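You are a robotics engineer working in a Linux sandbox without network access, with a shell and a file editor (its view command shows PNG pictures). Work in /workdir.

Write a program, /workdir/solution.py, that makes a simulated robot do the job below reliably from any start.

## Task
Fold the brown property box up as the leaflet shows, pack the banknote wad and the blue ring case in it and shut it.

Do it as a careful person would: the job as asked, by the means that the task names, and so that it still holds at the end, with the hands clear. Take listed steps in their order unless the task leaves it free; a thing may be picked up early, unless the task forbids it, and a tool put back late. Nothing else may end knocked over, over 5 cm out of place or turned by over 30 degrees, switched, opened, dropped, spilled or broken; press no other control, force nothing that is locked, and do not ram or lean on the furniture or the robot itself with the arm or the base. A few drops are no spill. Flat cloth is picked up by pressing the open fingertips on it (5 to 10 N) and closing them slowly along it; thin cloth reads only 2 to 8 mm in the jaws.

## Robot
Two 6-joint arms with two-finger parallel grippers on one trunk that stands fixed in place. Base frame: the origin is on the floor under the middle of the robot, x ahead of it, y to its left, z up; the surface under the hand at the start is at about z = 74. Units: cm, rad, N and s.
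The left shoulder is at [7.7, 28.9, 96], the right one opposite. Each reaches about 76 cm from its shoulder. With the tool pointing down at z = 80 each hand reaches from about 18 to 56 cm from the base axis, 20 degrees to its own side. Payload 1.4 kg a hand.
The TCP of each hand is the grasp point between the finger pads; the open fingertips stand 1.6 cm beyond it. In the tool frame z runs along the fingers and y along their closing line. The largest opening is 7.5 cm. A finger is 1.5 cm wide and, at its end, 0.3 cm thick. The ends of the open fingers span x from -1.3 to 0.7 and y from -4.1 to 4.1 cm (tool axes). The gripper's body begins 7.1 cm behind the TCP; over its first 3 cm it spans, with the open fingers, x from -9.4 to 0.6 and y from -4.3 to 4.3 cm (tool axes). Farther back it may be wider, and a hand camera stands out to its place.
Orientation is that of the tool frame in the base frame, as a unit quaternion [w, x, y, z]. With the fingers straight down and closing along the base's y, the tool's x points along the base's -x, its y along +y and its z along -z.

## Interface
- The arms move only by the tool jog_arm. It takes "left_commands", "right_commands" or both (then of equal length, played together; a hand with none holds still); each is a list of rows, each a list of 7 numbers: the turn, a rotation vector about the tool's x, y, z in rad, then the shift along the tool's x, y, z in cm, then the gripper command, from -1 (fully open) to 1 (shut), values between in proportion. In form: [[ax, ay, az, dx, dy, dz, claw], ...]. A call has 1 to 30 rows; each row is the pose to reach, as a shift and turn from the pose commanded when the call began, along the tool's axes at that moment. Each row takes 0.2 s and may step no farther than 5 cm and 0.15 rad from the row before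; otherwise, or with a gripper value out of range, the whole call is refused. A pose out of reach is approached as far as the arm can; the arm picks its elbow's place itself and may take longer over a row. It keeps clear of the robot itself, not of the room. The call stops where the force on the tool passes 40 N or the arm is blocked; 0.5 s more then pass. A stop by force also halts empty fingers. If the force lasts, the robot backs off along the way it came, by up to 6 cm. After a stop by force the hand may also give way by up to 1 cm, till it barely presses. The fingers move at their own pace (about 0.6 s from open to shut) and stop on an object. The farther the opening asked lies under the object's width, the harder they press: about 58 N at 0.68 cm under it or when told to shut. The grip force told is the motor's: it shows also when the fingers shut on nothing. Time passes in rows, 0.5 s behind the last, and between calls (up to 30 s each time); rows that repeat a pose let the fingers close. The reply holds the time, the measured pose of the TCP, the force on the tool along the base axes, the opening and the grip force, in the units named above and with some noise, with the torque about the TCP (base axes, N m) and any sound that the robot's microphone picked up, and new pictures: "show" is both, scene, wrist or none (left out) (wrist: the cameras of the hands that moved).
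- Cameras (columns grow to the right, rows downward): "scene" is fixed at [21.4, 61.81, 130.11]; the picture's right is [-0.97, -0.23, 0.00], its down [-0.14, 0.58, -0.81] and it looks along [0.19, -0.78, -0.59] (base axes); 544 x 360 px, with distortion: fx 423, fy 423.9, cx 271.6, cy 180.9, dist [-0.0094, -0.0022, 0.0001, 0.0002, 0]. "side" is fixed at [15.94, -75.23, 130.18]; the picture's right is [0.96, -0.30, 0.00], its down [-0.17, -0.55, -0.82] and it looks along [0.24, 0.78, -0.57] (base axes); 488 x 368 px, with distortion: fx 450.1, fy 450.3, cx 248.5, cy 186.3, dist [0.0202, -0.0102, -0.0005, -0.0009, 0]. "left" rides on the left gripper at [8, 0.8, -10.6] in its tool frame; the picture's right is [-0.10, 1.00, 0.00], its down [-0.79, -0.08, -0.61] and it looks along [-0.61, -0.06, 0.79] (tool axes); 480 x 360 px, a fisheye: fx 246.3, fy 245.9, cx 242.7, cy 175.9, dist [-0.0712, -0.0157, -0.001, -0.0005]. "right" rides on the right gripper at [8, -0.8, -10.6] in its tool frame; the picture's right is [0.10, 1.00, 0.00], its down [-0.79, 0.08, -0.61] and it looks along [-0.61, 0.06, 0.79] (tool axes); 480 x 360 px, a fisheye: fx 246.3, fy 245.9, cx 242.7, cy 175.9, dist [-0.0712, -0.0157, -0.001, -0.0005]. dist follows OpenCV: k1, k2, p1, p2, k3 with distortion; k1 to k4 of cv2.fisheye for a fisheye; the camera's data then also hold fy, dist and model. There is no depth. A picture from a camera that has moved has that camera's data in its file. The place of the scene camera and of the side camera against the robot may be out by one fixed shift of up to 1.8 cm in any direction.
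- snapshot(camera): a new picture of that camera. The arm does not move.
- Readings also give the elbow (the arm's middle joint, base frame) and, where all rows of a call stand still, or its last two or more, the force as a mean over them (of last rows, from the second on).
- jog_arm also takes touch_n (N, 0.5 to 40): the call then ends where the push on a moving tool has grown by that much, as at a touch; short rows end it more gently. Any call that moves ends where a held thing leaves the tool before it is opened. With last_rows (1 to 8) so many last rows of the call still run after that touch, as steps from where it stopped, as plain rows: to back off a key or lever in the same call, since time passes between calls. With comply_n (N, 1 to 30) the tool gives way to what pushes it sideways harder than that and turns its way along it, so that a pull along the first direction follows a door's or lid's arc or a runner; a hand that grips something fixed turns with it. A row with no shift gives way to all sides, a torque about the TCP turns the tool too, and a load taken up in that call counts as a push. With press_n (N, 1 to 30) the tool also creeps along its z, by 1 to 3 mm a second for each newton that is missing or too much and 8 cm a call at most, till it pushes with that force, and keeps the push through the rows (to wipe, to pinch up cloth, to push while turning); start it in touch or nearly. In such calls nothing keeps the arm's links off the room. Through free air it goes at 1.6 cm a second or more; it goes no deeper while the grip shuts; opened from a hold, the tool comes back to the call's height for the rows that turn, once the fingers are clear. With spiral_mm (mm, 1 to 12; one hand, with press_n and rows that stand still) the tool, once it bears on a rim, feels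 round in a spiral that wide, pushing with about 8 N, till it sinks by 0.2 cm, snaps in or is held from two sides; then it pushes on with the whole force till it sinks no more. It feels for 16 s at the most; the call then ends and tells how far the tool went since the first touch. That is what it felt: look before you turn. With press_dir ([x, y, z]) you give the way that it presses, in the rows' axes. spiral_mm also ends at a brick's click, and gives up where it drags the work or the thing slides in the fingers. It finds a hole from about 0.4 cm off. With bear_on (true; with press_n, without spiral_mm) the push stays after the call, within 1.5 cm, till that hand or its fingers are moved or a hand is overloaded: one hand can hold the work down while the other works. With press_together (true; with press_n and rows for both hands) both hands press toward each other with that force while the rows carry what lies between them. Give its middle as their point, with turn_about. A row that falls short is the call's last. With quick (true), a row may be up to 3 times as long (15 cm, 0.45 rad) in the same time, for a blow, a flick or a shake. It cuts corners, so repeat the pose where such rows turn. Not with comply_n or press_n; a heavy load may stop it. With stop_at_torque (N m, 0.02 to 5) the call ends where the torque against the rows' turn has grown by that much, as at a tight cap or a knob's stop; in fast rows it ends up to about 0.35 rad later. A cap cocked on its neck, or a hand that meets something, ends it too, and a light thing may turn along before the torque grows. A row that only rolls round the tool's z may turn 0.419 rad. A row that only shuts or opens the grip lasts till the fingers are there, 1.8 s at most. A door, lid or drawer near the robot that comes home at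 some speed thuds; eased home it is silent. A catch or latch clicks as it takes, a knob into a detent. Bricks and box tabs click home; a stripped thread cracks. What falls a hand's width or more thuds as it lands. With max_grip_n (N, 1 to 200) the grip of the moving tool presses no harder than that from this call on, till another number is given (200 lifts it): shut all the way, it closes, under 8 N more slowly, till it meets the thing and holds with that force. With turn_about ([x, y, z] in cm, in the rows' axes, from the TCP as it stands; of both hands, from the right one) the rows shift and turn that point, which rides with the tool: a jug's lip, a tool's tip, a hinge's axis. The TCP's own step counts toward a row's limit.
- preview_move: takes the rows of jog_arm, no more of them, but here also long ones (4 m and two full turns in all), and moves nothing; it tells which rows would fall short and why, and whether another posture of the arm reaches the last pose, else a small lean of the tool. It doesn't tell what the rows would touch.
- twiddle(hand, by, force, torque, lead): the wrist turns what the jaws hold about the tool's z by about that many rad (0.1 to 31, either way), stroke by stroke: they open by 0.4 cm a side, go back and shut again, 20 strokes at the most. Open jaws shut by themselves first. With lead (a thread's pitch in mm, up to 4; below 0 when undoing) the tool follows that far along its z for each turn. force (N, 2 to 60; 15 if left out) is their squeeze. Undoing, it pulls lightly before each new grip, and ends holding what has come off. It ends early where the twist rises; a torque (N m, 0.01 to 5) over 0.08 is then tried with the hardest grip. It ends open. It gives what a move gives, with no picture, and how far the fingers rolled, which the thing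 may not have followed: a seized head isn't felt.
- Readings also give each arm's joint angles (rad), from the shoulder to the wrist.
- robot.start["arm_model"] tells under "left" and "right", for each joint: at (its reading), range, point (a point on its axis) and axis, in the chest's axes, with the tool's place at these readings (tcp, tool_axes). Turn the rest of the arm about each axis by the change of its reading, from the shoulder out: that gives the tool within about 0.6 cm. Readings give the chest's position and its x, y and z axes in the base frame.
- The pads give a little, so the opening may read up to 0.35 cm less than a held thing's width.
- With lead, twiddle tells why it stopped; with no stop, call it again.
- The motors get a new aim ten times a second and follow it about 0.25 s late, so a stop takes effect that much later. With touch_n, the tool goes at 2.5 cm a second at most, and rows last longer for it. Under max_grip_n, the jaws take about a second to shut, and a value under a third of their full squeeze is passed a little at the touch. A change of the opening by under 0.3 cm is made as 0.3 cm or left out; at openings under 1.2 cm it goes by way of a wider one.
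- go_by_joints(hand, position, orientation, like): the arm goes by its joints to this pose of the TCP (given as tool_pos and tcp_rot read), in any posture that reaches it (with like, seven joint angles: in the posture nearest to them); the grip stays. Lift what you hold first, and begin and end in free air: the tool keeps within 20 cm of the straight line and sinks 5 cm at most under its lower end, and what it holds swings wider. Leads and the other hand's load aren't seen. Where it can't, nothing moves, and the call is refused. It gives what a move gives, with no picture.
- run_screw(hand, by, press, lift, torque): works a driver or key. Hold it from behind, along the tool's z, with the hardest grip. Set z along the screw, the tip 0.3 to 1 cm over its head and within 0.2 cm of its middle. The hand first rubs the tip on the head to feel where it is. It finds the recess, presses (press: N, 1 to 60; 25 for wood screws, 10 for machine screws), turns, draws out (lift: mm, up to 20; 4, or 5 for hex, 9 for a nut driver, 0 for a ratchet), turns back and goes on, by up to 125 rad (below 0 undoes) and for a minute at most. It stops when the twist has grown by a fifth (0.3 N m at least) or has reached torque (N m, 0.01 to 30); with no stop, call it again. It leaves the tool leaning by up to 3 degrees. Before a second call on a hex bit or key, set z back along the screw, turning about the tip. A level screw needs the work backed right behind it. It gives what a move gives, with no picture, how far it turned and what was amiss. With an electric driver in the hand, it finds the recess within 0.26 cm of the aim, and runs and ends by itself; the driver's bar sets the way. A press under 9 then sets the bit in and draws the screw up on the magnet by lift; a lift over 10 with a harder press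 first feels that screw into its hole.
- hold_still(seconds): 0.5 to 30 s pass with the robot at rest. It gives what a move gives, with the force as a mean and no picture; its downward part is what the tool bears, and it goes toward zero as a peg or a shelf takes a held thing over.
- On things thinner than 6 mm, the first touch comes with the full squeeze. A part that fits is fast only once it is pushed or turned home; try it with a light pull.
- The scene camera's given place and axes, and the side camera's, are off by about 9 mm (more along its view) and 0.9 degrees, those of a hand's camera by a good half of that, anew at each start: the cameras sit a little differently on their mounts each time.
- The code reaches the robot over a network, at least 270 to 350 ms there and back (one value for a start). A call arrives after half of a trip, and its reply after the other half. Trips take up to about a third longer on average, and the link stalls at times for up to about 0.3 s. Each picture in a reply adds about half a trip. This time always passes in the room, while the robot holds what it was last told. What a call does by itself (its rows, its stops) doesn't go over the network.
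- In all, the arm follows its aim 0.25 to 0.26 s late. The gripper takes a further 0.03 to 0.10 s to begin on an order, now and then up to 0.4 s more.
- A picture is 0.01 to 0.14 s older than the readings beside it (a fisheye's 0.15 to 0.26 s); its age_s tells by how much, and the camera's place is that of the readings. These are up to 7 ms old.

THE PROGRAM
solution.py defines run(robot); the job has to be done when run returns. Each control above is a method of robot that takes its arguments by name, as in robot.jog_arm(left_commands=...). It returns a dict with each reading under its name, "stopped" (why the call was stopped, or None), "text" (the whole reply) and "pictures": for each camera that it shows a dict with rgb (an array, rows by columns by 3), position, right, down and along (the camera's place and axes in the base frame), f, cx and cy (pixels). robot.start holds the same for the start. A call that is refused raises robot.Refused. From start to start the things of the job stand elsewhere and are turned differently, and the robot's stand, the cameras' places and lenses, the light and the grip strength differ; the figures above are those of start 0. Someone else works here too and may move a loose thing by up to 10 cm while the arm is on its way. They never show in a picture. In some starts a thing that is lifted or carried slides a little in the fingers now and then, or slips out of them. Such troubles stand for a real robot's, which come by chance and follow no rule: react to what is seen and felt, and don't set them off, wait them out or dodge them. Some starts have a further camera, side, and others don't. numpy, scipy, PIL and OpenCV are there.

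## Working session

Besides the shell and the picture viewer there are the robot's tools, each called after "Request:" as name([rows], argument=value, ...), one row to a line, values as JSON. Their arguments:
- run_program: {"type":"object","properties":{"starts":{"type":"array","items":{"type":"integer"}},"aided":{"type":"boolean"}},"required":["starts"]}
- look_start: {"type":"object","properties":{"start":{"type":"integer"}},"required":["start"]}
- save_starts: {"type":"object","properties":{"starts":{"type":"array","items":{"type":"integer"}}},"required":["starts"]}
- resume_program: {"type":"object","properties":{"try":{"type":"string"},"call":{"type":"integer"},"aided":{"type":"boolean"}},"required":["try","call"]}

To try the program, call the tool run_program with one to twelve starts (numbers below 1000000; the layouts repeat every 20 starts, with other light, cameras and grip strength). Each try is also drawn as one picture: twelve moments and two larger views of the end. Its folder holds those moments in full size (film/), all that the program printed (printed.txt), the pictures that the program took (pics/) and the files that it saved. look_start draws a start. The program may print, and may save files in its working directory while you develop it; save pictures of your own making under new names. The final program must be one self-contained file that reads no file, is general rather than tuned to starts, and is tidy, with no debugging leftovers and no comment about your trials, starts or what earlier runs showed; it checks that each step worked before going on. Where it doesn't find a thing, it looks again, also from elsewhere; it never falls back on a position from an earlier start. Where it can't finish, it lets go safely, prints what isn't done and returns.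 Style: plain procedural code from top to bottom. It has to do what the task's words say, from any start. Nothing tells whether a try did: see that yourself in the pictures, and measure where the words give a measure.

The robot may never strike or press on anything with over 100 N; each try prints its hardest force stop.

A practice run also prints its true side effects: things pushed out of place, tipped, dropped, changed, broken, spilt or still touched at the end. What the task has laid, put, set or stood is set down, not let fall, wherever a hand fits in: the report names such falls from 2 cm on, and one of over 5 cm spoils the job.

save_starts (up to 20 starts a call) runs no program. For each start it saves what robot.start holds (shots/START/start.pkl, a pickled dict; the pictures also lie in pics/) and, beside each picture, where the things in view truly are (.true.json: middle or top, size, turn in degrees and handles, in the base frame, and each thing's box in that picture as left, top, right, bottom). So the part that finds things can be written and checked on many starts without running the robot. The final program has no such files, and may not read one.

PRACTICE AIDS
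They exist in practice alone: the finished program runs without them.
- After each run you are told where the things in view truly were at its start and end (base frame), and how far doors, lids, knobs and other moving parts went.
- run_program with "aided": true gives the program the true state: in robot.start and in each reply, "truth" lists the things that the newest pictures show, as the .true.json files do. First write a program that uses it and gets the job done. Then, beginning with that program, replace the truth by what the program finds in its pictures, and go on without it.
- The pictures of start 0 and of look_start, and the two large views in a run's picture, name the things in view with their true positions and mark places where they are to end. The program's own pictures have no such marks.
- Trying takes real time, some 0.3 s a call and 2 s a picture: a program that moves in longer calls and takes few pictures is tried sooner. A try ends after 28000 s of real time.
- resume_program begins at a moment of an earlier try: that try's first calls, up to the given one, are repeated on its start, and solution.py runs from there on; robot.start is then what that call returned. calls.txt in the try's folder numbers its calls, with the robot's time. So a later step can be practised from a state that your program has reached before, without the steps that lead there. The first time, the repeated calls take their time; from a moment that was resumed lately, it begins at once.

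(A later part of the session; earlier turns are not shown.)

```bash
cd /workdir && cat src/a_arm.py src/b_move.py
```

```text
"""Folds a roll-end mailer box, packs the banknote wad and the ring case in it and shuts it.

Lengths are in cm. The box frame has its origin under the middle of the box's floor, with u (x) toward
the lid, v (y) to the left and z up.
"""
import re
from itertools import product

import cv2
import numpy as np
from scipy.ndimage import distance_transform_edt, map_coordinates
from scipy.optimize import least_squares
from scipy.spatial.distance import cdist
from scipy.spatial.transform import Rotation

EX, EY, EZ = np.eye(3)
HANDS = ('left', 'right')
SIDE = {'left': 1.0, 'right': -1.0}
OTHER = {'left': 'right', 'right': 'left'}
TABLE = 74.0

# All that is known of the robot and the box; filled in by begin().
S = {}


class Failed(Exception):
    """A step could not be done."""


# ---------------------------------------------------------------- geometry

def unit(v):
    v = np.asarray(v, float)
    return v / (np.linalg.norm(v, axis=-1, keepdims=True) + 1e-12)


def rot(v):
    return cv2.Rodrigues(np.asarray(v, float))[0]


def rotvec(R):
    return Rotation.from_matrix(R).as_rotvec()


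def turn(axis, deg):
    return rot(np.asarray(axis, float) * np.radians(deg))


def frame(R=np.eye(3), p=(0, 0, 0)):
    T = np.eye(4)
    T[:3, :3] = R
    T[:3, 3] = p
    return T


def inv(T):
    return frame(T[:3, :3].T, -T[:3, :3].T @ T[:3, 3])


def apply(T, P):
    return np.asarray(P, float) @ T[:3, :3].T + T[:3, 3]


def hinge(point, axis, rad):
    R = rot(np.asarray(axis, float) * rad)
    return frame(R, np.asarray(point, float) - R @ np.asarray(point, float))


def nudge(x):
    """A small motion given as three angles in degrees and a shift."""
    return frame(rot(np.radians(x[:3])), x[3:6])


def on_table(x, y, deg):
    return frame(turn(EZ, deg), [x, y, TABLE])


def place_of(T):
    return np.array([T[0, 3], T[1, 3], np.degrees(np.arctan2(T[1, 0], T[0, 0]))])


def corners(xs, ys, zs):
    return np.array([(x, y, z) for x in xs for y in ys for z in zs], float)


# ---------------------------------------------------------------- arms

LIVE = [0, 1, 3, 4, 5, 6]  # the joints that can move
TIP = 1.6  # from the TCP to the fingertips
OPEN = 7.5
# Sections of a finger: tool z, tool x of its flared edge, thickness.
FINGER = [(1.6, -0.5, 0.3), (0.3, -1.3, 0.52), (-1.5, -2.5, 0.95), (-4.5, -5.5, 2.15), (-6.3, -9.4, 2.35)]


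# Balls round the left hand (tool frame and radius), by which the robot keeps it off itself.
BALLS = np.array([[8.76, 0.86, -11.8, 1.33], [4.51, 0.3, -13.75, 0.8], [-0.8, 3, -7.6, 1.1], [-0.8, -3, -7.6, 1.1],
                  [-8.7, 3.3, -7.8, 0.8], [-8.7, -3.3, -7.8, 0.8], [-4.06, 0, -13.1, 2.55], [-1.8, 0, -4.4, 1.9],
                  [-0.2, 0, -0.9, 0.9], [-4.46, 0, -17.3, 3.5]])
SHELF = np.array([[-20, -60, 79.8], [16.7, 60, 86.1]])  # the plate that carries the arms


def load_arm(start, h):
    m = start['arm_model'][h]
    chest = np.array(start['chest position'])
    axes = Rotation.from_matrix(np.array(m['tool_axes']).T).as_matrix()
    return dict(at=np.array(m['at'])[LIVE], range=np.array(m['range'])[LIVE], axis=unit(m['axis'])[LIVE],
                point=np.array(m['point'])[LIVE] + chest, tool=frame(axes, np.array(m['tcp']) + chest))


def chain(h, q):
    """The TCP's pose, its Jacobian and a point on each joint's axis."""
    arm = S['arm'][h]
    T = np.eye(4)
    points, axes = np.empty((6, 3)), np.empty((6, 3))
    for i in range(6):
        points[i], axes[i] = apply(T, arm['point'][i]), T[:3, :3] @ arm['axis'][i]
        T = T @ hinge(arm['point'][i], arm['axis'][i], q[i] - arm['at'][i])
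    T = T @ arm['tool']
    return T, np.vstack([np.cross(axes, T[:3, 3] - points).T, axes.T]), points


def fk(h, q):
    return chain(h, q)[0]


def ik(h, T, q=None):
    """Joint angles for a TCP pose, and whether they reach it."""
    arm = S['arm'][h]
    if q is None:
        wrist = apply(T, [-4.4, 0, -16.6]) - arm['point'][0]
        bearing = np.arctan2(wrist[1], wrist[0])
        local = rot(-bearing * EZ) @ T[:3, :3]
        n = np.cross(local[:, 2], EY)
        roll = np.arctan2(local[:, 1] @ n, -local[:, 0] @ n)
        q = [-SIDE[h] * bearing, 0.8, 1.4, 0.7, 1.57, -SIDE[h] * roll]
    q = np.array(q, float)
    for _ in range(40):
        F, J, _ = chain(h, q)
        error = np.r_[T[:3, 3] - F[:3, 3], 20 * rotvec(T[:3, :3] @ F[:3, :3].T)]
        if np.linalg.norm(error) < 2e-3:
            return q, True
        J[3:] *= 20
        step = np.linalg.solve(J.T @ J + 0.05 * np.eye(6), J.T @ error)
        q += step * min(1.0, 0.4 / np.abs(step).max())
        q[2] = max(q[2], 0.02)
    return q, False


def hand_pieces(h, gap):
    """The hand as convex pieces in the tool frame: fingers, body, motor, camera."""
    pieces = []
    for s in (1, -1):
        cuts = [corners((x, 0.6), (s * gap / 2, s * (gap / 2 + t)), (z,)) for z, x, t in FINGER]
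        pieces += [np.vstack(pair) for pair in zip(cuts, cuts[1:])]
    return pieces + [corners((-9.4, 0.6), (-4.5, 4.5), (-10.1, -6.3)), corners((-7.6, -1.2), (-3.2, 3.2), (-20, -10.1)),
                     corners((7, 10.5), SIDE[h] * 0.8 + np.array([-1.6, 1.6]), (-13.5, -10))]


def balls(h, q):
    """Centres and radii of balls round the hand (the first nine), the wrist and the forearm."""
    T, J, P = chain(h, q)
    axis = J[3:, 4] * np.sign(J[3:, 4] @ (P[4] - P[3]))
    centres = np.vstack([apply(T, BALLS[:, :3] * [1, SIDE[h], 1]), P[4] + 3 * axis, P[4] - axis, P[3],
                         0.75 * P[3] + 0.25 * P[2], (P[3] + P[2]) / 2])
    return centres, np.r_[BALLS[:, 3], 3.7, 3.6, 5, 3.5, 3.5]


def off_block(P, low, high):
    """Distances of points from a block."""
    return np.linalg.norm(np.maximum(0, np.maximum(low - P, P - high)), axis=-1)


def off_hand(h, gap, P):
    """Distances of points (tool frame) from the hand."""
    zs, flares, thicknesses = np.array(FINGER[::-1]).T
    x, y, z = P[:, 0], np.abs(P[:, 1]) - gap / 2, np.clip(P[:, 2], zs[0], zs[-1])
    across = np.maximum(0.7 * (np.interp(z, zs, flares) - x), x - 0.6)
    through = np.maximum(-y, y - np.interp(z, zs, thicknesses))
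    fingers = np.linalg.norm(np.maximum(0, [across, through, np.abs(P[:, 2] - z)]), axis=0)
    return np.min([fingers] + [off_block(P, piece.min(0), piece.max(0)) for piece in hand_pieces(h, gap)[-3:]], axis=0)


def hand_points(h, gap):
    """Points along the edges of the hand's pieces, in the tool frame."""
    return np.vstack([np.linspace(piece[i], piece[i + step], 2 + int(np.linalg.norm(piece[i + step] - piece[i]) / 2))
                      for piece in hand_pieces(h, gap) for step in (1, 2, 4) for i in range(8) if not i & step])


# ---------------------------------------------------------------- motion

# Per joint: how far the motor and the link behind it give (rad per N m), and the lag from friction, sag and play (rad).
GIVE = 1 / np.array([80.0, 75.0, 80.0, 10.0, 11.0, 10.0])
FLEX = 1 / np.array([800.0, 800.0, 800.0, 110.0, 110.0, 110.0])
DRAG = np.array([4.0, 12.0, 8.0, 6.0, 8.0, 6.5]) / 1000
SAG = np.array([-0.5, 1.0, -4.5, 1.3, -1.3, -0.5]) / 1000
PLAY = np.array([2.5, 0, 0, 0, 0, 0]) / 1000
DETOURS = [(0, 0, 0), (0, 0, 5), (0, 7, 3), (-4, 3, 8), (0, 15, 6), (0, 8, 15)]


def read_pose(h):
    w, x, y, z = S['now'][h + '_tcp_rot']
    return frame(Rotation.from_quat([x, y, z, w]).as_matrix(), S['now'][h + '_tool_pos'])


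def joints(h):
    """The joint angles as read, less the play and the flexing that the motors do not see."""
    return np.array(S['now'][h + '_joint angles'])[LIVE] - PLAY * S['way'][h] - FLEX * S['torque'][h]


def stand(h, error):
    """An arm's error is 6 joint offsets in degrees and a nudge of its foot; this is the nudge."""
    foot = S['arm'][h]['point'][0]
    return frame(p=foot) @ nudge(error[6:]) @ frame(p=-foot)


def true_pose(h, q, error=None):
    error = (error or S['error'])[h]
    return stand(h, error) @ fk(h, q + np.radians(error[:6]))


def tool(h):
    return true_pose(h, joints(h))


def tip(h):
    """Where the point between the fingertips is, in the box frame."""
    return apply(inv(S['box']) @ tool(h), [0, 0, TIP])


def gap_of(h):
    return S['now'][h + '_finger_gap']


def aim(z, x):
    """The orientation with the fingers along z and the camera toward x."""
    z = unit(z)
    x = unit(np.asarray(x, float) - z * (z @ np.asarray(x, float)))
    return np.column_stack([x, np.cross(z, x), z])


def at(p, R, gap=0.0, push=(0, 0, 0), base=None):
    """A waypoint: fingertip point, orientation, opening and push (N), given in the box frame or in base."""
    B = S['box'] if base is None else base
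    return apply(B, p), B[:3, :3] @ R, float(gap), B[:3, :3] @ np.asarray(push, float)


def tcp(point):
    p, R = point[:2]
    return frame(R, p - TIP * R[:, 2])


def waypoint(T, gap):
    return apply(T, [0, 0, TIP]), T[:3, :3], gap, np.zeros(3)


def posture(h, point, q=None):
    """The joint readings at a waypoint, and the least distance to a joint's end (negative: out of reach)."""
    q, reached = ik(h, inv(stand(h, S['error'][h])) @ tcp(point), q)
    q = q - np.radians(S['error'][h][:6])
    low, high = S['arm'][h]['range'].T
    return q, np.minimum(q - low, high - q).min() if reached else -1.0


def reaches(h, point, room=0.04):
    return posture(h, point)[1] > room


def mix(a, b, s):
    return (a[0] + s * (b[0] - a[0]), a[1] @ rot(s * rotvec(a[1].T @ b[1])),
            a[2] + s * (b[2] - a[2]), a[3] + s * (b[3] - a[3]))


def resync(h, gap):
    S['cmd'][h] = read_pose(h)
    S['want'][h] = waypoint(tool(h), gap)


def commands(h, path):
    """The poses to command so that the soft, rubbing joints follow the path and push as it asks."""
    q, _ = posture(h, S['want'][h], joints(h))
    limits = S['arm'][h]['range']
    way = S['way'][h]
    plan = []
    for point in path:
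        before, (q, room) = q, posture(h, point, q)
        if room < -0.1:
            raise Failed(f'the {h} hand cannot reach {np.round(point[0])}')
        way = np.clip(way + (q - before) / 0.002, -1, 1)
        torque = chain(h, q)[1].T @ np.r_[point[3], np.cross(TIP * point[1][:, 2], point[3])] / 100
        order = q + way * (DRAG + PLAY) + SAG + torque * (GIVE + FLEX)
        plan.append((fk(h, np.clip(order, limits[:, 0] + 0.01, limits[:, 1] - 0.01)), point[2], way, torque))
    return plan


def play(paths, **options):
    """Moves the hands along paths of equal length."""
    plans = {h: commands(h, path) for h, path in paths.items()}
    slips = 0
    while any(plans.values()):
        plans = split_rows(plans)
        for h, plan in plans.items():
            moves = [(inv(S['cmd'][h]) @ T, gap) for T, gap, _, _ in plan[:30]]
            options[h + '_commands'] = [np.r_[rotvec(D[:3, :3]), D[:3, 3], np.clip(1 - 2 * gap / OPEN, -1, 1)].tolist()
                                        for D, gap in moves]
        S['now'] = S['robot'].jog_arm(**options)
        S['heard'] += S['now']['text']
        for h, plan in plans.items():
            S['cmd'][h], _, S['way'][h], S['torque'][h] = plan[:30][-1]
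            S['want'][h] = paths[h][-1]
        if not S['now']['stopped'] and 'out of reach' not in S['now']['text']:
            plans = {h: plan[30:] for h, plan in plans.items()}
            continue
        S['adrift'] = set(HANDS)
        slips += 1
        if 'left the tool' not in S['now']['text'] or slips > 3:
            for h in HANDS:
                resync(h, S['want'][h][2])
            raise Failed('a move was cut short')
        # Card that springs out from between the fingers stops both hands; they take up their work again.
        done = int(re.search(r'row (\d+)', S['now']['stopped'])[1]) - 1
        count = len(next(iter(plans.values()))) - done
        S['cmd'] = {h: read_pose(h) for h in HANDS}
        paths = {h: [S['want'][h]] for h in HANDS}
        plans = {h: plans[h][done:] if h in plans else commands(h, paths[h]) * count for h in HANDS}


def go(ways, step=1.0, rest=1, **options):
    """Walks each hand through its waypoints, in straight lines and in step with the other."""
    paths = {h: [] for h in ways}
    here = {h: S['want'][h] for h in ways}
    for points in zip(*ways.values()):
        goal = dict(zip(ways, points))
        rows = 1
        for h in ways:
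            a, b = here[h], goal[h]
            rows = max(rows, np.linalg.norm(b[0] - a[0]) / step, abs(b[2] - a[2]) / (2 * step),
                       np.linalg.norm(rotvec(a[1].T @ b[1])) / min(0.1, 0.15 * step) + np.linalg.norm(b[3] - a[3]) / 4)
        rows = int(np.ceil(rows))
        for h in ways:
            paths[h] += [mix(here[h], goal[h], (i + 1) / rows) for i in range(rows)]
        here = goal
    return play({h: paths[h] + [here[h]] * rest for h in ways}, **options)


def swing(ways, rest=1, **options):
    """Takes each hand through free air to its waypoints, turning the joints evenly."""
    paths = {}
    for h, points in ways.items():
        paths[h] = []
        q, _ = posture(h, S['want'][h], joints(h))
        for point in points:
            goal, room = posture(h, point)
            if room < -0.1:
                raise Failed(f'the {h} hand cannot reach {np.round(point[0])}')
            poses = [fk(h, q + s * (goal - q)) for s in np.linspace(0, 1, 7)]
            rate = max(max(np.linalg.norm(b[:3, 3] - a[:3, 3]) / 3.2, np.linalg.norm(rotvec(a[:3, :3].T @ b[:3, :3])) / 0.1)
                       for a, b in zip(poses, poses[1:]))
            for s in np.linspace(0, 1, int(6 * rate) + 2)[1:]:
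                paths[h].append(waypoint(true_pose(h, q + s * (goal - q)), point[2]))
            q = goal
    count = max(map(len, paths.values())) + rest
    return play({h: path + path[-1:] * (count - len(path)) for h, path in paths.items()}, **options)


def home(h):
    return at([29, SIDE[h] * 31, TABLE + 15], aim(-EZ, [-0.7, SIDE[h], 0]), OPEN, base=np.eye(4))


def begin(robot):
    start = robot.start
    S.clear()
    S.update(robot=robot, now=start, heard='', cmd={}, want={}, adrift=set(), views=[], places=[], tips={}, bright={},
             arm={h: load_arm(start, h) for h in HANDS}, way={h: np.zeros(6) for h in HANDS},
             torque={h: np.zeros(6) for h in HANDS},
             error={h: np.zeros(12) for h in HANDS}, slip={name: np.zeros(6) for name in start['pictures']},
             fold={name: 0.0 for name in PANELS})
    S['mount'] = {h: inv(read_pose(h)) @ given_pose(start['pictures'][h]) for h in HANDS}
    for h in HANDS:
        resync(h, gap_of(h))


def split_rows(plans):
    """Puts rows in between wherever one would be longer than the robot allows."""
    rows = {h: [] for h in plans}
    here = dict(S['cmd'])
    for row in zip(*plans.values()):
        moves = [inv(here[h]) @ order[0] for h, order in zip(plans, row)]
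        parts = 1 + int(max(max(np.linalg.norm(D[:3, 3]) / 4.8, np.linalg.norm(rotvec(D[:3, :3])) / 0.14) for D in moves))
        for h, order, D in zip(plans, row, moves):
            rows[h] += [(here[h] @ frame(rot(s * rotvec(D[:3, :3])), s * D[:3, 3]),) + order[1:]
                        for s in np.arange(1, parts + 1) / parts]
            here[h] = order[0]
    return rows


def felt(h):
    """The force (N, box frame) with which the fingertips push, from how far the joints lag their orders."""
    read = np.array(S['now'][h + '_joint angles'])[LIVE]
    lag = ik(h, S['cmd'][h], read)[0] - ik(h, read_pose(h), read)[0] - SAG - S['way'][h] * DRAG
    T, J, _ = chain(h, read)
    arms = (J[:3] + np.cross(J[3:].T, TIP * T[:3, 2]).T).T / 100
    return S['box'][:3, :3].T @ np.linalg.lstsq(arms * (GIVE / DRAG)[:, None], lag / DRAG, rcond=None)[0]


def clearances(h, q, gap, things, other):
    """How far the hand and arm keep from the other arm, the robot's plate, the table and each cloud of points."""
    centres, radii = balls(h, q)
    T, pieces = true_pose(h, q), np.array(hand_pieces(h, gap))
    wrist = apply(stand(h, S['error'][h]), centres[9:])
    return np.array([(cdist(centres, other[0]) - radii[:, None] - other[1]).min(),
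                     (off_block(centres, *SHELF) - radii).min(),
                     min(apply(T, pieces)[..., 2].min(), (wrist[:, 2] - radii[9:]).min()) - TABLE]
                    + [min(off_hand(h, gap, apply(inv(T), cloud)).min(), (cdist(cloud, wrist) - radii[9:]).min())
                       for cloud in things])


def travel(h, goal, rest=0):
    """Takes a hand through free air to a waypoint, round the other arm and the things on the table."""
    o = OTHER[h]
    here, things, other = S['want'][h], [apply(tool(o), hand_points(o, gap_of(o))), obstacles()], balls(o, joints(o))
    ends = [clearances(h, posture(h, point)[0], point[2], things, other) for point in (here, goal)]
    need = np.minimum(np.minimum(*ends), 2.0) - 0.3
    routes = []
    for first, second in sorted(product(DETOURS, repeat=2), key=lambda pair: np.linalg.norm(pair, axis=1).sum()):
        route = [(p + np.multiply(shift, [1, SIDE[h], 1]), R, gap, np.zeros(3))
                 for (p, R, gap, _), shift in ((here, first), (goal, second)) if any(shift)] + [goal]
        if all(reaches(h, point, 0) for point in route[:-1]):
            stops = [np.r_[posture(h, point)[0], point[2]] for point in [here] + route]
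            spare = min((clearances(h, q, b[6], things, other) - need).min()
                        for a, b in zip(stops, stops[1:]) for q in np.linspace(a[:6], b[:6], 3 + int(np.abs(b - a)[:6].max() / 0.1)))
            routes.append((spare, route))
            if spare >= 0:
                break
    spare, route = max(routes, key=lambda option: option[0])
    if spare < 0: note('tight route', h, spare, need)
    if spare < -1.5:
        raise Failed(f'the {h} hand has no clear way')
    swing({h: route}, rest=rest)
    if h in S['adrift']:
        x, y, z, w = Rotation.from_matrix(S['cmd'][h][:3, :3]).as_quat().tolist()
        S['now'] = S['robot'].go_by_joints(hand=h, position=S['cmd'][h][:3, 3].tolist(), orientation=[w, x, y, z],
                                           like=list(S['now'][h + '_joint angles']))
        S['adrift'].remove(h)
```

```bash
cd /workdir && cat src/c_see.py src/c_track.py
```

```text
# ---------------------------------------------------------------- the box

CARD = 0.15
DEEP, WIDE, HIGH = 4.86, 8.58, 5.0  # half depth, half width and height of the box
EAR, WING = 8.35, 7.8  # v of the creases of the ears and the lid's wings
LID = 9.47


def both_halves(half):
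    return half + [(u, -v) for u, v in half[::-1] if v]


def list_panels():
    """name: (parent, point on the crease, its axis, outline), all on the flat blank."""
    panels = {
        'floor': (None, (DEEP, 0), EY, both_halves([(-DEEP, WIDE), (DEEP, WIDE)])),
        'front': ('floor', (-DEEP, 0), EY, both_halves([(-8.8, 0), (-9.1, 0.7), (-9.86, 1), (-9.86, EAR), (-DEEP, EAR)])),
        'back': ('floor', (DEEP, 0), -EY, both_halves([(DEEP, EAR), (9.86, EAR)])),
        'lid': ('back', (9.86, 0), -EY, both_halves([(9.86, WING), (19.33, WING)])),
        'tuck': ('lid', (19.33, 0), -EY, both_halves([(19.33, 7.35), (22.2, 7.35), (22.9, 7.15), (23.6, 6.5), (23.85, 5.7)]))}
    ear = [(5.1, EAR), (5.1, 12.4), (5.5, 12.8), (8.1, 12.8), (9.65, 10.2), (9.65, EAR)]
    wing = [(10.1, WING), (10.2, 8.5), (10.9, 9.75), (12.4, 11.05), (14.1, 12.0), (17.38, 12.0), (18.93, WING)]
    for h in HANDS:
        s = SIDE[h]
        for name, parent, v, outline in [
                ('outer', 'floor', WIDE, [(-4.9, WIDE), (-4.9, 13.58), (4.9, 13.58), (4.9, WIDE)]),
                ('top', h + ' outer', 13.58, [(-4.62, 13.58), (-4.62, 14.05), (4.62, 14.05), (4.62, 13.58)]),
                ('inner', h + ' top', 14.05, [(-4.62, 14.05), (-4.33, 18.85), (4.33, 18.85), (4.62, 14.05)]),
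                ('front ear', 'front', EAR, [(-u, v) for u, v in ear[::-1]]),
                ('back ear', 'back', EAR, ear),
                ('wing', 'lid', WING, wing)]:
            panels[f'{h} {name}'] = (parent, (0, s * v), s * EX, [(a, s * b) for a, b in outline[::int(s)]])
    return {name: (parent, np.r_[point, CARD], axis, np.c_[outline, np.full(len(outline), CARD / 2)])
            for name, (parent, point, axis, outline) in panels.items()}


PANELS = list_panels()


def panel_poses(fold):
    poses = {None: np.eye(4)}
    for name, (parent, point, axis, _) in PANELS.items():
        poses[name] = poses[parent] @ hinge(point, axis, np.radians(fold[name]))
    return poses


def rim(outline, spacing=0.4):
    """Points along a closed outline that runs clockwise, and the way it runs there."""
    points, ways = [], []
    for a, b in zip(outline, np.roll(outline, -1, 0)):
        length = np.linalg.norm(b - a)
        if length > 1:
            for s in np.linspace(0.3, length - 0.3, int(length / spacing)):
                points.append(a + s * (b - a) / length)
                ways.append((b - a) / length)
    return np.array(points).reshape(-1, 3), np.array(ways).reshape(-1, 3)


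def blank_rim():
    """The rim of the flat blank, where bare table lies beside it."""
    outlines = [panel[3] for panel in PANELS.values()]
    points, ways = (np.vstack(part) for part in zip(*map(rim, outlines)))
    free = [all(cv2.pointPolygonTest(o[:, :2].astype(np.float32), (u, v), False) < 0 for o in outlines)
            for u, v, _ in points + 0.5 * np.cross(EZ, ways)]
    return points[free] + CARD / 2 * EZ, ways[free]


BLANK_RIM = blank_rim()


# ---------------------------------------------------------------- pictures

def given_pose(picture):
    axes = np.array([picture['right'], picture['down'], picture['along']]).T
    return frame(Rotation.from_matrix(axes).as_matrix(), picture['position'])


def camera_pose(view, error=None, slip=None):
    name = view['name']
    slip = nudge((slip or S['slip'])[name])
    if name not in HANDS:
        return view['given'] @ slip
    return true_pose(name, view['joints'][name], error) @ S['mount'][name] @ slip


def project(view, T, P):
    """Pixels of the points P in a camera at T; far off the picture for points it cannot see."""
    x, y, z = np.moveaxis((np.asarray(P, float) - T[:3, 3]) @ T[:3, :3], -1, 0)
    k = view['dist']
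    r = np.hypot(x, y) + 1e-12
    angle = np.arctan2(r, z)
    if view['fisheye']:
        t2 = np.minimum(angle, 1.25) ** 2
        d = angle * (1 + t2 * (k[0] + t2 * (k[1] + t2 * (k[2] + t2 * k[3]))))
    else:
        d = np.tan(np.minimum(angle, 1.4))
        r2 = np.minimum(d * d, 1.0)
        d = d * (1 + r2 * (k[0] + r2 * (k[1] + r2 * k[4])))
    return np.stack([d * x / r, d * y / r], -1) * view['focal'] + view['centre']


def sample(image, pixels, order=1):
    return map_coordinates(image, [pixels[..., 1], pixels[..., 0]], order=order)


def make_view(name, picture):
    """A picture with its lens, the robot's posture, and its hue where it shows card or wood."""
    rgb = cv2.GaussianBlur(np.asarray(picture['rgb'], np.float32), (0, 0), 0.7)
    red, green, blue = np.moveaxis(rgb, -1, 0)
    warm = (red - blue > 25) & (red - blue > 0.2 * red)
    return dict(name=name, given=given_pose(picture), fisheye=picture.get('model') == 'fisheye',
                dist=np.r_[picture.get('dist', []), np.zeros(5)], centre=np.array([picture['cx'], picture['cy']]),
                focal=np.array([picture['f'], picture.get('fy', picture['f'])]),
                joints={h: joints(h) for h in HANDS}, gaps={h: gap_of(h) for h in HANDS}, rgb=rgb,
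                hue=(green - blue) / (np.abs(red - blue) + 3), warm=cv2.erode(warm.astype(np.uint8), np.ones((3, 3))))


def look(*names):
    return [make_view(name, S['robot'].snapshot(camera=name)['pictures'][name]) for name in names]


def fixed_cameras():
    return [name for name in S['slip'] if name not in HANDS]


def unhidden(view):
    """1 where neither hand nor arm can be in the picture."""
    T = camera_pose(view)
    mask = np.ones(view['hue'].shape, np.uint8)
    for h in HANDS:
        pose, points = true_pose(h, view['joints'][h]), apply(stand(h, S['error'][h]), chain(h, view['joints'][h])[2])
        pieces = [apply(pose, piece) for piece in hand_pieces(h, view['gaps'][h])]
        if h == view['name']:
            pieces = pieces[:-2]
        else:
            ball = corners(*[(-3.2, 3.2)] * 3)
            pieces += [np.vstack([a + ball, b + ball]) for a, b in zip(points[1:4], points[2:5])]
            pieces.append(apply(pose, corners((-1, 8), (-1, 1), (-15, -12))))
        for piece in pieces:
            pixels = project(view, T, piece)
            if ((piece - T[:3, 3]) @ T[:3, 2]).min() > 0.5:
                cv2.fillConvexPoly(mask, cv2.convexHull(pixels.round().astype(np.int32)), 0)
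    return cv2.erode(mask, np.ones((7, 7)))


def plan_view(view, image, origin, size, pitch, z=TABLE):
    """The image laid on a level plane; rows run along y, columns along x."""
    x, y = np.meshgrid(origin[0] + pitch * np.arange(size[0]), origin[1] + pitch * np.arange(size[1]))
    pixels = project(view, camera_pose(view), np.stack([x, y, np.full(x.shape, z)], -1))
    return cv2.remap(image.astype(np.float32), pixels.astype(np.float32), None, cv2.INTER_LINEAR)


# ---------------------------------------------------------------- the flat blank, which also calibrates the arms

AREA = ((0.0, -70.0), (200, 280), 0.5)  # origin, size and pitch of the map on which things are sought


def card_map(view):
    """On the table's plane: up to 1 where the picture shows card, down to -1 where it shows wood."""
    valid = plan_view(view, view['warm'] * unhidden(view), *AREA) > 0.99
    hue = plan_view(view, view['hue'], *AREA)
    valid &= hue > 0.25
    if valid.sum() < 500:
        return np.zeros_like(hue)
    return (np.clip((hue - np.percentile(hue[valid], 45) - 0.07) / 0.05, -1, 1) * valid).astype(np.float32)


def match_blank(card, angles, near=None):
    """The place (x, y, degrees) at which the blank's shape fits the map best, and how well (up to 1)."""
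    (x0, y0), _, pitch = AREA
    best = (-np.inf, None)
    for angle in angles:
        shape = np.zeros((121, 121), np.uint8)
        for panel in PANELS.values():
            cv2.fillPoly(shape, [((panel[3] @ turn(EZ, angle).T)[:, :2] / pitch + 60).round().astype(np.int32)], 1)
        ring = cv2.dilate(shape, cv2.getStructuringElement(cv2.MORPH_ELLIPSE, (15, 15))) - shape
        score = cv2.filter2D(card, -1, (shape / shape.sum() - ring / ring.sum()) / 2, borderType=cv2.BORDER_CONSTANT)
        y, x = np.indices(score.shape) * pitch + np.array([y0, x0])[:, None, None]
        if near is not None:
            score[np.hypot(x - near[0], y - near[1]) > 7] = -np.inf
        k = np.unravel_index(score.argmax(), score.shape)
        if score[k] > best[0]:
            best = (score[k], np.array([x[k], y[k], angle]))
    return best


def rim_edges(view, T, usable, span):
    """For the rim's points: the nearby step from card to wood, the normal in the picture, whether one is found."""
    points, ways = BLANK_RIM
    pixels = project(view, T, points)
    along = unit(project(view, T, points + 0.01 * ways) - pixels)
    normals = np.c_[along[:, 1], -along[:, 0]]
    steps = np.arange(-span - 2, span + 2.1, 0.5)
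    lines = pixels[:, None] + steps[None, :, None] * normals[:, None]
    hue = sample(view['hue'], lines)
    drop = (hue[:, :-4] - hue[:, 4:]) * sample(usable, lines, 0)[:, 2:-2]
    i, k = np.arange(len(points)), drop[:, 1:-1].argmax(1) + 1
    before, peak, after = drop[i, k - 1], drop[i, k], drop[i, k + 1]
    found = (peak > 0.03) & (before > 0) & (after > 0) & (hue[i, k + 4] > 0.25)
    shift = steps[k + 2] + 0.25 * np.clip((after - before) / (2 * peak - before - after + 1e-9), -1, 1)
    return pixels + shift[:, None] * normals, normals, found


def fit_blank(view, T, spans):
    """The camera's pose in the blank's frame, with its weights, or None where the rim is not seen well."""
    usable = cv2.erode(view['warm'], np.ones((3, 3))) * unhidden(view)
    for span in spans:
        edges, normals, found = rim_edges(view, T, usable, span)
        if found.sum() < 60:
            return None

        def misfit(x):
            off = ((project(view, T @ nudge(x), BLANK_RIM[0][found]) - edges[found]) * normals[found]).sum(1)
            return np.r_[off, 0.1 * x]
        fit = least_squares(misfit, np.zeros(6), loss='cauchy', f_scale=span / 5, max_nfev=20)
        T = T @ nudge(fit.x)
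    close = np.abs(fit.fun[:-6]) < 1.0
    if close.sum() < 60 or close.mean() < 0.7:
        return None
    spread = 1.5 * np.linalg.inv(fit.jac.T @ fit.jac) + np.diag([0.1] * 3 + [0.05] * 3) ** 2
    return T, np.linalg.cholesky(np.linalg.inv(spread)).T


def note_fingertips(view):
    """Finds the open fingertips, dark against the brightest background that the hand's camera has had."""
    h = view['name']
    bright = S['bright'][h] = np.maximum(S['bright'].get(h, 0), view['rgb'][..., 0])
    S['tips'][h] = []
    for s in (1, -1):
        point = np.array([0.6, s * 3.9, 1.52])
        x, y = project(view, S['mount'][h], point).round().astype(int)
        patch = cv2.resize(bright[y - 28:y + 28, x - 28:x + 28], None, fx=4, fy=4, interpolation=cv2.INTER_LINEAR)
        dark, light = np.percentile(patch, [2, 70])
        count, labels = cv2.connectedComponents((patch < (dark + light) / 2).astype(np.uint8))
        rows, columns = np.nonzero(labels == np.bincount(labels[-1], minlength=2)[1:].argmax() + 1)
        if count > 1 and dark < 0.65 * light and rows.min() > 8 and np.ptp(columns[rows < rows.min() + 20]) < 48:
            apex = np.array([columns[rows < rows.min() + 6].mean(), rows.min()])
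            S['tips'][h].append((point, (apex + 0.5) / 4 - 0.5 + [x - 28, y - 28]))


def calibrate():
    """Fits the arms' errors, the cameras' mounts and the blank's places to all the views of the flat blank."""
    names = list(S['slip'])
    lens = {view['name']: view for view in S['views']}
    spread = np.concatenate([[0.5, 0.6, 0.7, 2.5, 2.5, 2.5, 0.5, 0.5, 0.3, 1, 1, 0.5]] * 2
                            + [[0.35] * 6 if name in HANDS else [0.7] * 3 + [1.2] * 3 for name in names])

    def unpack(x):
        errors, slips, places = np.split(x, [24, len(spread)])
        return dict(zip(HANDS, errors.reshape(2, 12))), dict(zip(names, slips.reshape(-1, 6))), list(places.reshape(-1, 3))

    def misfit(x):
        error, slip, places = unpack(x)
        parts = [0.7 * x[:len(spread)] / spread]
        for view in S['views']:
            D = inv(on_table(*places[view['place']]) @ view['fit']) @ camera_pose(view, error, slip)
            parts.append(view['weights'] @ np.r_[np.degrees(cv2.Rodrigues(D[:3, :3])[0][:, 0]), D[:3, 3]])
        for h in sorted(set(S['tips']) & set(lens)):
            parts += [(project(lens[h], S['mount'][h] @ nudge(slip[h]), point) - pixel) / 0.7 for point, pixel in S['tips'][h]]
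        return np.concatenate(parts)
    x = np.concatenate([S['error'][h] for h in HANDS] + [S['slip'][name] for name in names] + S['places'])
    fit = least_squares(misfit, x, loss='soft_l1', f_scale=2, max_nfev=20, ftol=1e-3)
    postures = {h: posture(h, S['want'][h], joints(h))[0] for h in HANDS}
    S['error'], S['slip'], S['places'] = unpack(fit.x)
    S['box'] = on_table(*S['places'][-1])
    for h in HANDS:
        S['want'][h] = waypoint(true_pose(h, postures[h]), S['want'][h][2])
    note('calibrate', len(S['views']), np.sqrt(np.mean(fit.fun ** 2)), S['places'][-1], 'tips', fit.fun[-8:] * .7, '\n', S['error']['left'], S['slip']['left'], '\n', S['error']['right'], S['slip']['right'])


def add_view(view, rough=False):
    """Fits the flat blank in a view and keeps the result for calibrate()."""
    place = S['places'][-1]
    scale = 1.0 if view['name'] in HANDS else 0.5
    if view['name'] in HANDS and view['gaps'][view['name']] > OPEN - 0.1:
        note_fingertips(view)
    if rough:
        place = match_blank(card_map(view), place[2] + np.arange(-9, 10, 3), place)[1]
    fit = fit_blank(view, inv(on_table(*place)) @ camera_pose(view), np.maximum(3, scale * np.array([24, 16, 10, 6, 4, 3])))
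    if fit:
        kept = {key: value for key, value in view.items() if key not in ('rgb', 'hue', 'warm')}
        S['views'].append(dict(kept, fit=fit[0], weights=fit[1], place=len(S['places']) - 1))
    return bool(fit)


def find_blank():
    """Looks over the table from several places until the blank is found. Gives the views."""
    views = [make_view(name, picture) for name, picture in S['now']['pictures'].items()]
    for x, y, lean in [(30, 20, 0.1), (36, 26, 0.3), (26, 14, 0.0)]:
        swing({h: [at([x, SIDE[h] * y, TABLE + 21], aim([lean, -0.1 * SIDE[h], -1], [-0.7, SIDE[h], 0]), OPEN, base=np.eye(4))]
               for h in HANDS}, rest=2)
        views += look(*S['slip'])
        cards = np.array([card_map(view) for view in views])
        score, place = match_blank(cards.sum(0) / np.maximum((cards != 0).sum(0), 1).astype(np.float32), range(-180, 180, 5))
        note('blank', score, place)
        S['places'], S['views'] = [place], []
        if score > 0.3 and sum([add_view(view, rough=True) for view in views]) >= 2:
            calibrate()
            return views
    raise Failed('the flat box was not found')


def study_blank(poses):
    """Views the flat blank from several poses of each hand and calibrates on them."""
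    for h in HANDS:
        mirror = np.array([1, SIDE[h], 1])
        base = frame(p=S['box'][:3, 3])
        swing({OTHER[h]: [home(OTHER[h])]})
        for p, z, x in poses:
            point = at(p * mirror, aim(z * mirror, x * mirror), OPEN, base=base)
            if reaches(h, point):
                swing({h: [point]}, rest=2)
                seen = add_view(look(h)[0])
                note('study', h, p, seen)
    calibrate()


def obstacles():
    """Points on the box as it stands."""
    poses = panel_poses(S['fold'])
    return np.vstack([apply(S['box'] @ poses[name], np.vstack([outline, rim(outline, 1.5)[0], outline.mean(0)]))
                      for name, (_, _, _, outline) in PANELS.items()])


# ---------------------------------------------------------------- fitting things to the edges in pictures

BINS = 8  # directions of edges that are told apart


def make_shape(outlines, build):
    """A thing of flat faces. Its edge points are weights of its corners, which build(angles) gives."""
    flat = np.vstack(outlines)
    eye = np.eye(len(flat))
    faces = np.split(np.arange(len(flat)), np.cumsum([len(outline) for outline in outlines])[:-1])
    rows = [(eye[a] + (i + 0.5) / count * (eye[b] - eye[a]), eye[b] - eye[a], k)
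            for k, face in enumerate(faces) for a, b in zip(face, np.roll(face, -1))
            for count in [int(np.linalg.norm(flat[b] - flat[a]) / 0.5)] for i in range(count)]
    points, ways, owners = map(np.array, zip(*rows))
    return dict(build=build, faces=faces, points=points, ways=ways, owners=owners, seams=np.zeros(len(rows), bool))


def box_corners(angles):
    poses = panel_poses(dict(zip(PANELS, angles)))
    return np.vstack([apply(poses[name], panel[3]) for name, panel in PANELS.items()])


def box_shape():
    """Each crease is kept once, as a seam of the panel that turns about it."""
    panels = list(PANELS.values())
    shape = make_shape([panel[3] for panel in panels], box_corners)
    flat = box_corners(np.zeros(len(panels)))
    keep = np.ones(len(shape['owners']), bool)
    for i, (point, way) in enumerate(zip(shape['points'] @ flat, unit(shape['ways'] @ flat))):
        beside = (point + 0.1 * np.cross(EZ, way))[:2]
        for k, panel in enumerate(panels):
            if cv2.pointPolygonTest(panel[3][:, :2].astype(np.float32), tuple(beside), False) > 0:
                shape['seams'][i], keep[i] = True, k < shape['owners'][i]
    hulls = [face[cv2.convexHull(flat[face, :2].astype(np.float32), returnPoints=False)[:, 0]] for face in shape['faces']]
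    return dict(shape, faces=hulls, **{key: shape[key][keep] for key in ('points', 'ways', 'owners', 'seams')})


def block_shape(length, width, height):
    block = corners((-length / 2, length / 2), (-width / 2, width / 2), (0, height))
    outlines = [block[face] for face in ([1, 3, 7, 5], [0, 1, 3, 2], [4, 5, 7, 6], [0, 1, 5, 4], [2, 3, 7, 6])]
    return make_shape(outlines, lambda angles: np.vstack(outlines))


BOX = box_shape()


def trace_edges(view):
    """Adds to a view, for each direction, the nearest edge to every pixel and a reward for lying close to it."""
    shades = np.log(view['rgb'] + 25)
    slopes = np.array([cv2.Sobel(shades, cv2.CV_32F, *order) for order in ((1, 0), (0, 1))]) * 1000 / 8
    dx, dy = np.take_along_axis(slopes, np.hypot(*slopes).argmax(-1)[None, ..., None], -1)[..., 0]
    free = unhidden(view)
    edges = cv2.Canny(dx.astype(np.int16), dy.astype(np.int16), 22, 40, L2gradient=True) * free > 0
    direction = np.arctan2(dx, -dy)
    reach = 4.0 if view['name'] in HANDS else 2.0
    rewards, nearest = [], []
    for k in range(BINS):
        distance, index = distance_transform_edt(~edges | (np.abs(np.sin(direction - k * np.pi / BINS)) > 0.33), return_indices=True)
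        close = np.exp(-0.5 * (distance / reach) ** 2).astype(np.float32)
        rewards.append((close - 0.8 * cv2.blur(close, (41, 41)) - 0.15) * free)
        nearest.append(index[::-1].transpose(1, 2, 0))
    return dict(view, free=free, rewards=np.array(rewards), nearest=np.array(nearest), pose=camera_pose(view))


def cells(view, pixels):
    """Rows and columns of pixels, and whether they lie on the picture."""
    rounded = pixels.round().astype(int)
    kept = np.clip(rounded, 0, np.array(view['free'].shape[::-1]) - 1)
    return kept[..., 1], kept[..., 0], (kept == rounded).all(-1)


def placed(shape, state):
    """A thing's corners. Its state is x, y and turn on the table, then its angles."""
    return apply(on_table(*state[:3]), shape['build'](state[3:]))


def sight(view, T, shape, state):
    """The edge points that a camera at T sees: their numbers, pixels, normals and direction bins."""
    rays = placed(shape, state) - T[:3, 3]
    points = shape['points'] @ rays
    seen = ~shape['seams'] | (np.abs(state.take(3 + shape['owners'], mode='clip')) > 40)
    for face in shape['faces']:
        sides = np.cross(rays[face], rays[np.roll(face, -1)])
        normal = unit(sides.sum(0))
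        facing = np.sign(rays[face[0]] @ normal)
        seen &= (facing * points @ sides.T < 0).any(1) | (facing * (points - rays[face[0]]) @ normal < 0.12)
    pixels = project(view, T, points + T[:3, 3])
    rows, columns, inside = cells(view, pixels)
    seen = np.flatnonzero(seen & inside & (view['free'][rows, columns] > 0) & (unit(points) @ T[:3, 2] > 0.5))
    along = unit(project(view, T, points[seen] + T[:3, 3] + 0.001 * shape['ways'][seen] @ rays) - pixels[seen])
    bins = np.round(np.arctan2(along[:, 1], along[:, 0]) * BINS / np.pi).astype(int) % BINS
    return seen, pixels[seen], along[:, ::-1] * [1, -1], bins


def rewards(views, shape, state, shifts):
    """How well a thing lies on the edges of the views, for each shift of it."""
    total = np.zeros(len(shifts))
    for view in views:
        seen, _, _, bins = sight(view, view['pose'], shape, state)
        points = shape['points'][seen] @ placed(shape, state)
        rows, columns, inside = cells(view, project(view, view['pose'], points + shifts[:, None]))
        total += (view['rewards'][bins, rows, columns] * inside).sum(1)
    return total


def search(views, shape, guess, doubt):
    """Tries places round the guess, and each doubtful angle in turn."""
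    state = guess.copy()

    def steps(i, step):
        count = int(min(90, 2.5 * doubt[i]) / step)
        return step * np.arange(-count, count + 1)
    shifts = corners(steps(0, 0.4), steps(1, 0.4), (0,))
    doubtful = 3 + np.flatnonzero(doubt[3:] > 4)
    for i in [2, *doubtful] * (2 if len(doubtful) else 1):
        tries = []
        for change in steps(i, 2.5 if shape is BOX else 7.5):
            trial = np.r_[guess[:2], state[2:]] if i == 2 else state.copy()
            trial[i] = guess[i] + change
            moves = shifts if i == 2 else np.zeros((1, 3))
            scores = rewards(views, shape, trial, moves) - (change / doubt[i]) ** 2 - ((moves / doubt[0]) ** 2).sum(1)
            trial[:2] += moves[scores.argmax(), :2]
            tries.append((scores.max(), trial))
        state = max(tries, key=lambda option: option[0])[1]
    return state


def fit_shape(views, shape, guess, doubt):
    """The state that fits the views best, how sure each part of it is, and the share of edges found."""
    count = len(guess)
    x = np.r_[search(views, shape, guess, doubt), np.zeros(6 * len(views))]
    prior = np.r_[guess, np.zeros(6 * len(views))]
    trust = np.diag(np.r_[doubt, ([0.2] * 3 + [0.08] * 3) * len(views)] ** -2.0)

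    def cameras(x):
        return [view['pose'] @ nudge(slip) for view, slip in zip(views, x[count:].reshape(-1, 6))]
    for scale in (4, 3, 2, 1.5, 1.5):
        pairs = []
        for view, T in zip(views, cameras(x)):
            seen, pixels, normals, bins = sight(view, T, shape, x[:count])
            rows, columns, _ = cells(view, pixels)
            pairs.append((shape['points'][seen], view['nearest'][bins, rows, columns], normals))

        def offsets(x):
            block = placed(shape, x[:count])
            return np.vstack([project(view, T, points @ block) - edges for view, T, (points, edges, _) in zip(views, cameras(x), pairs)])
        normals, off = np.vstack([pair[2] for pair in pairs]), offsets(x)
        J = np.array([((offsets(x + 0.01 * e) - off) * normals).sum(1) / 0.01 for e in np.eye(len(x))])
        distance = np.linalg.norm(off, axis=1)
        weighted = J * 0.15 / (1 + (distance / (1.5 * scale)) ** 2) ** 2
        spread = np.linalg.inv(weighted @ J.T + trust)
        x = x - spread @ (weighted @ (off * normals).sum(1) + trust @ (x - prior))
    return x[:count], np.sqrt(np.diag(spread))[:count], (distance < 2.5).sum() / (len(distance) + 10)
```

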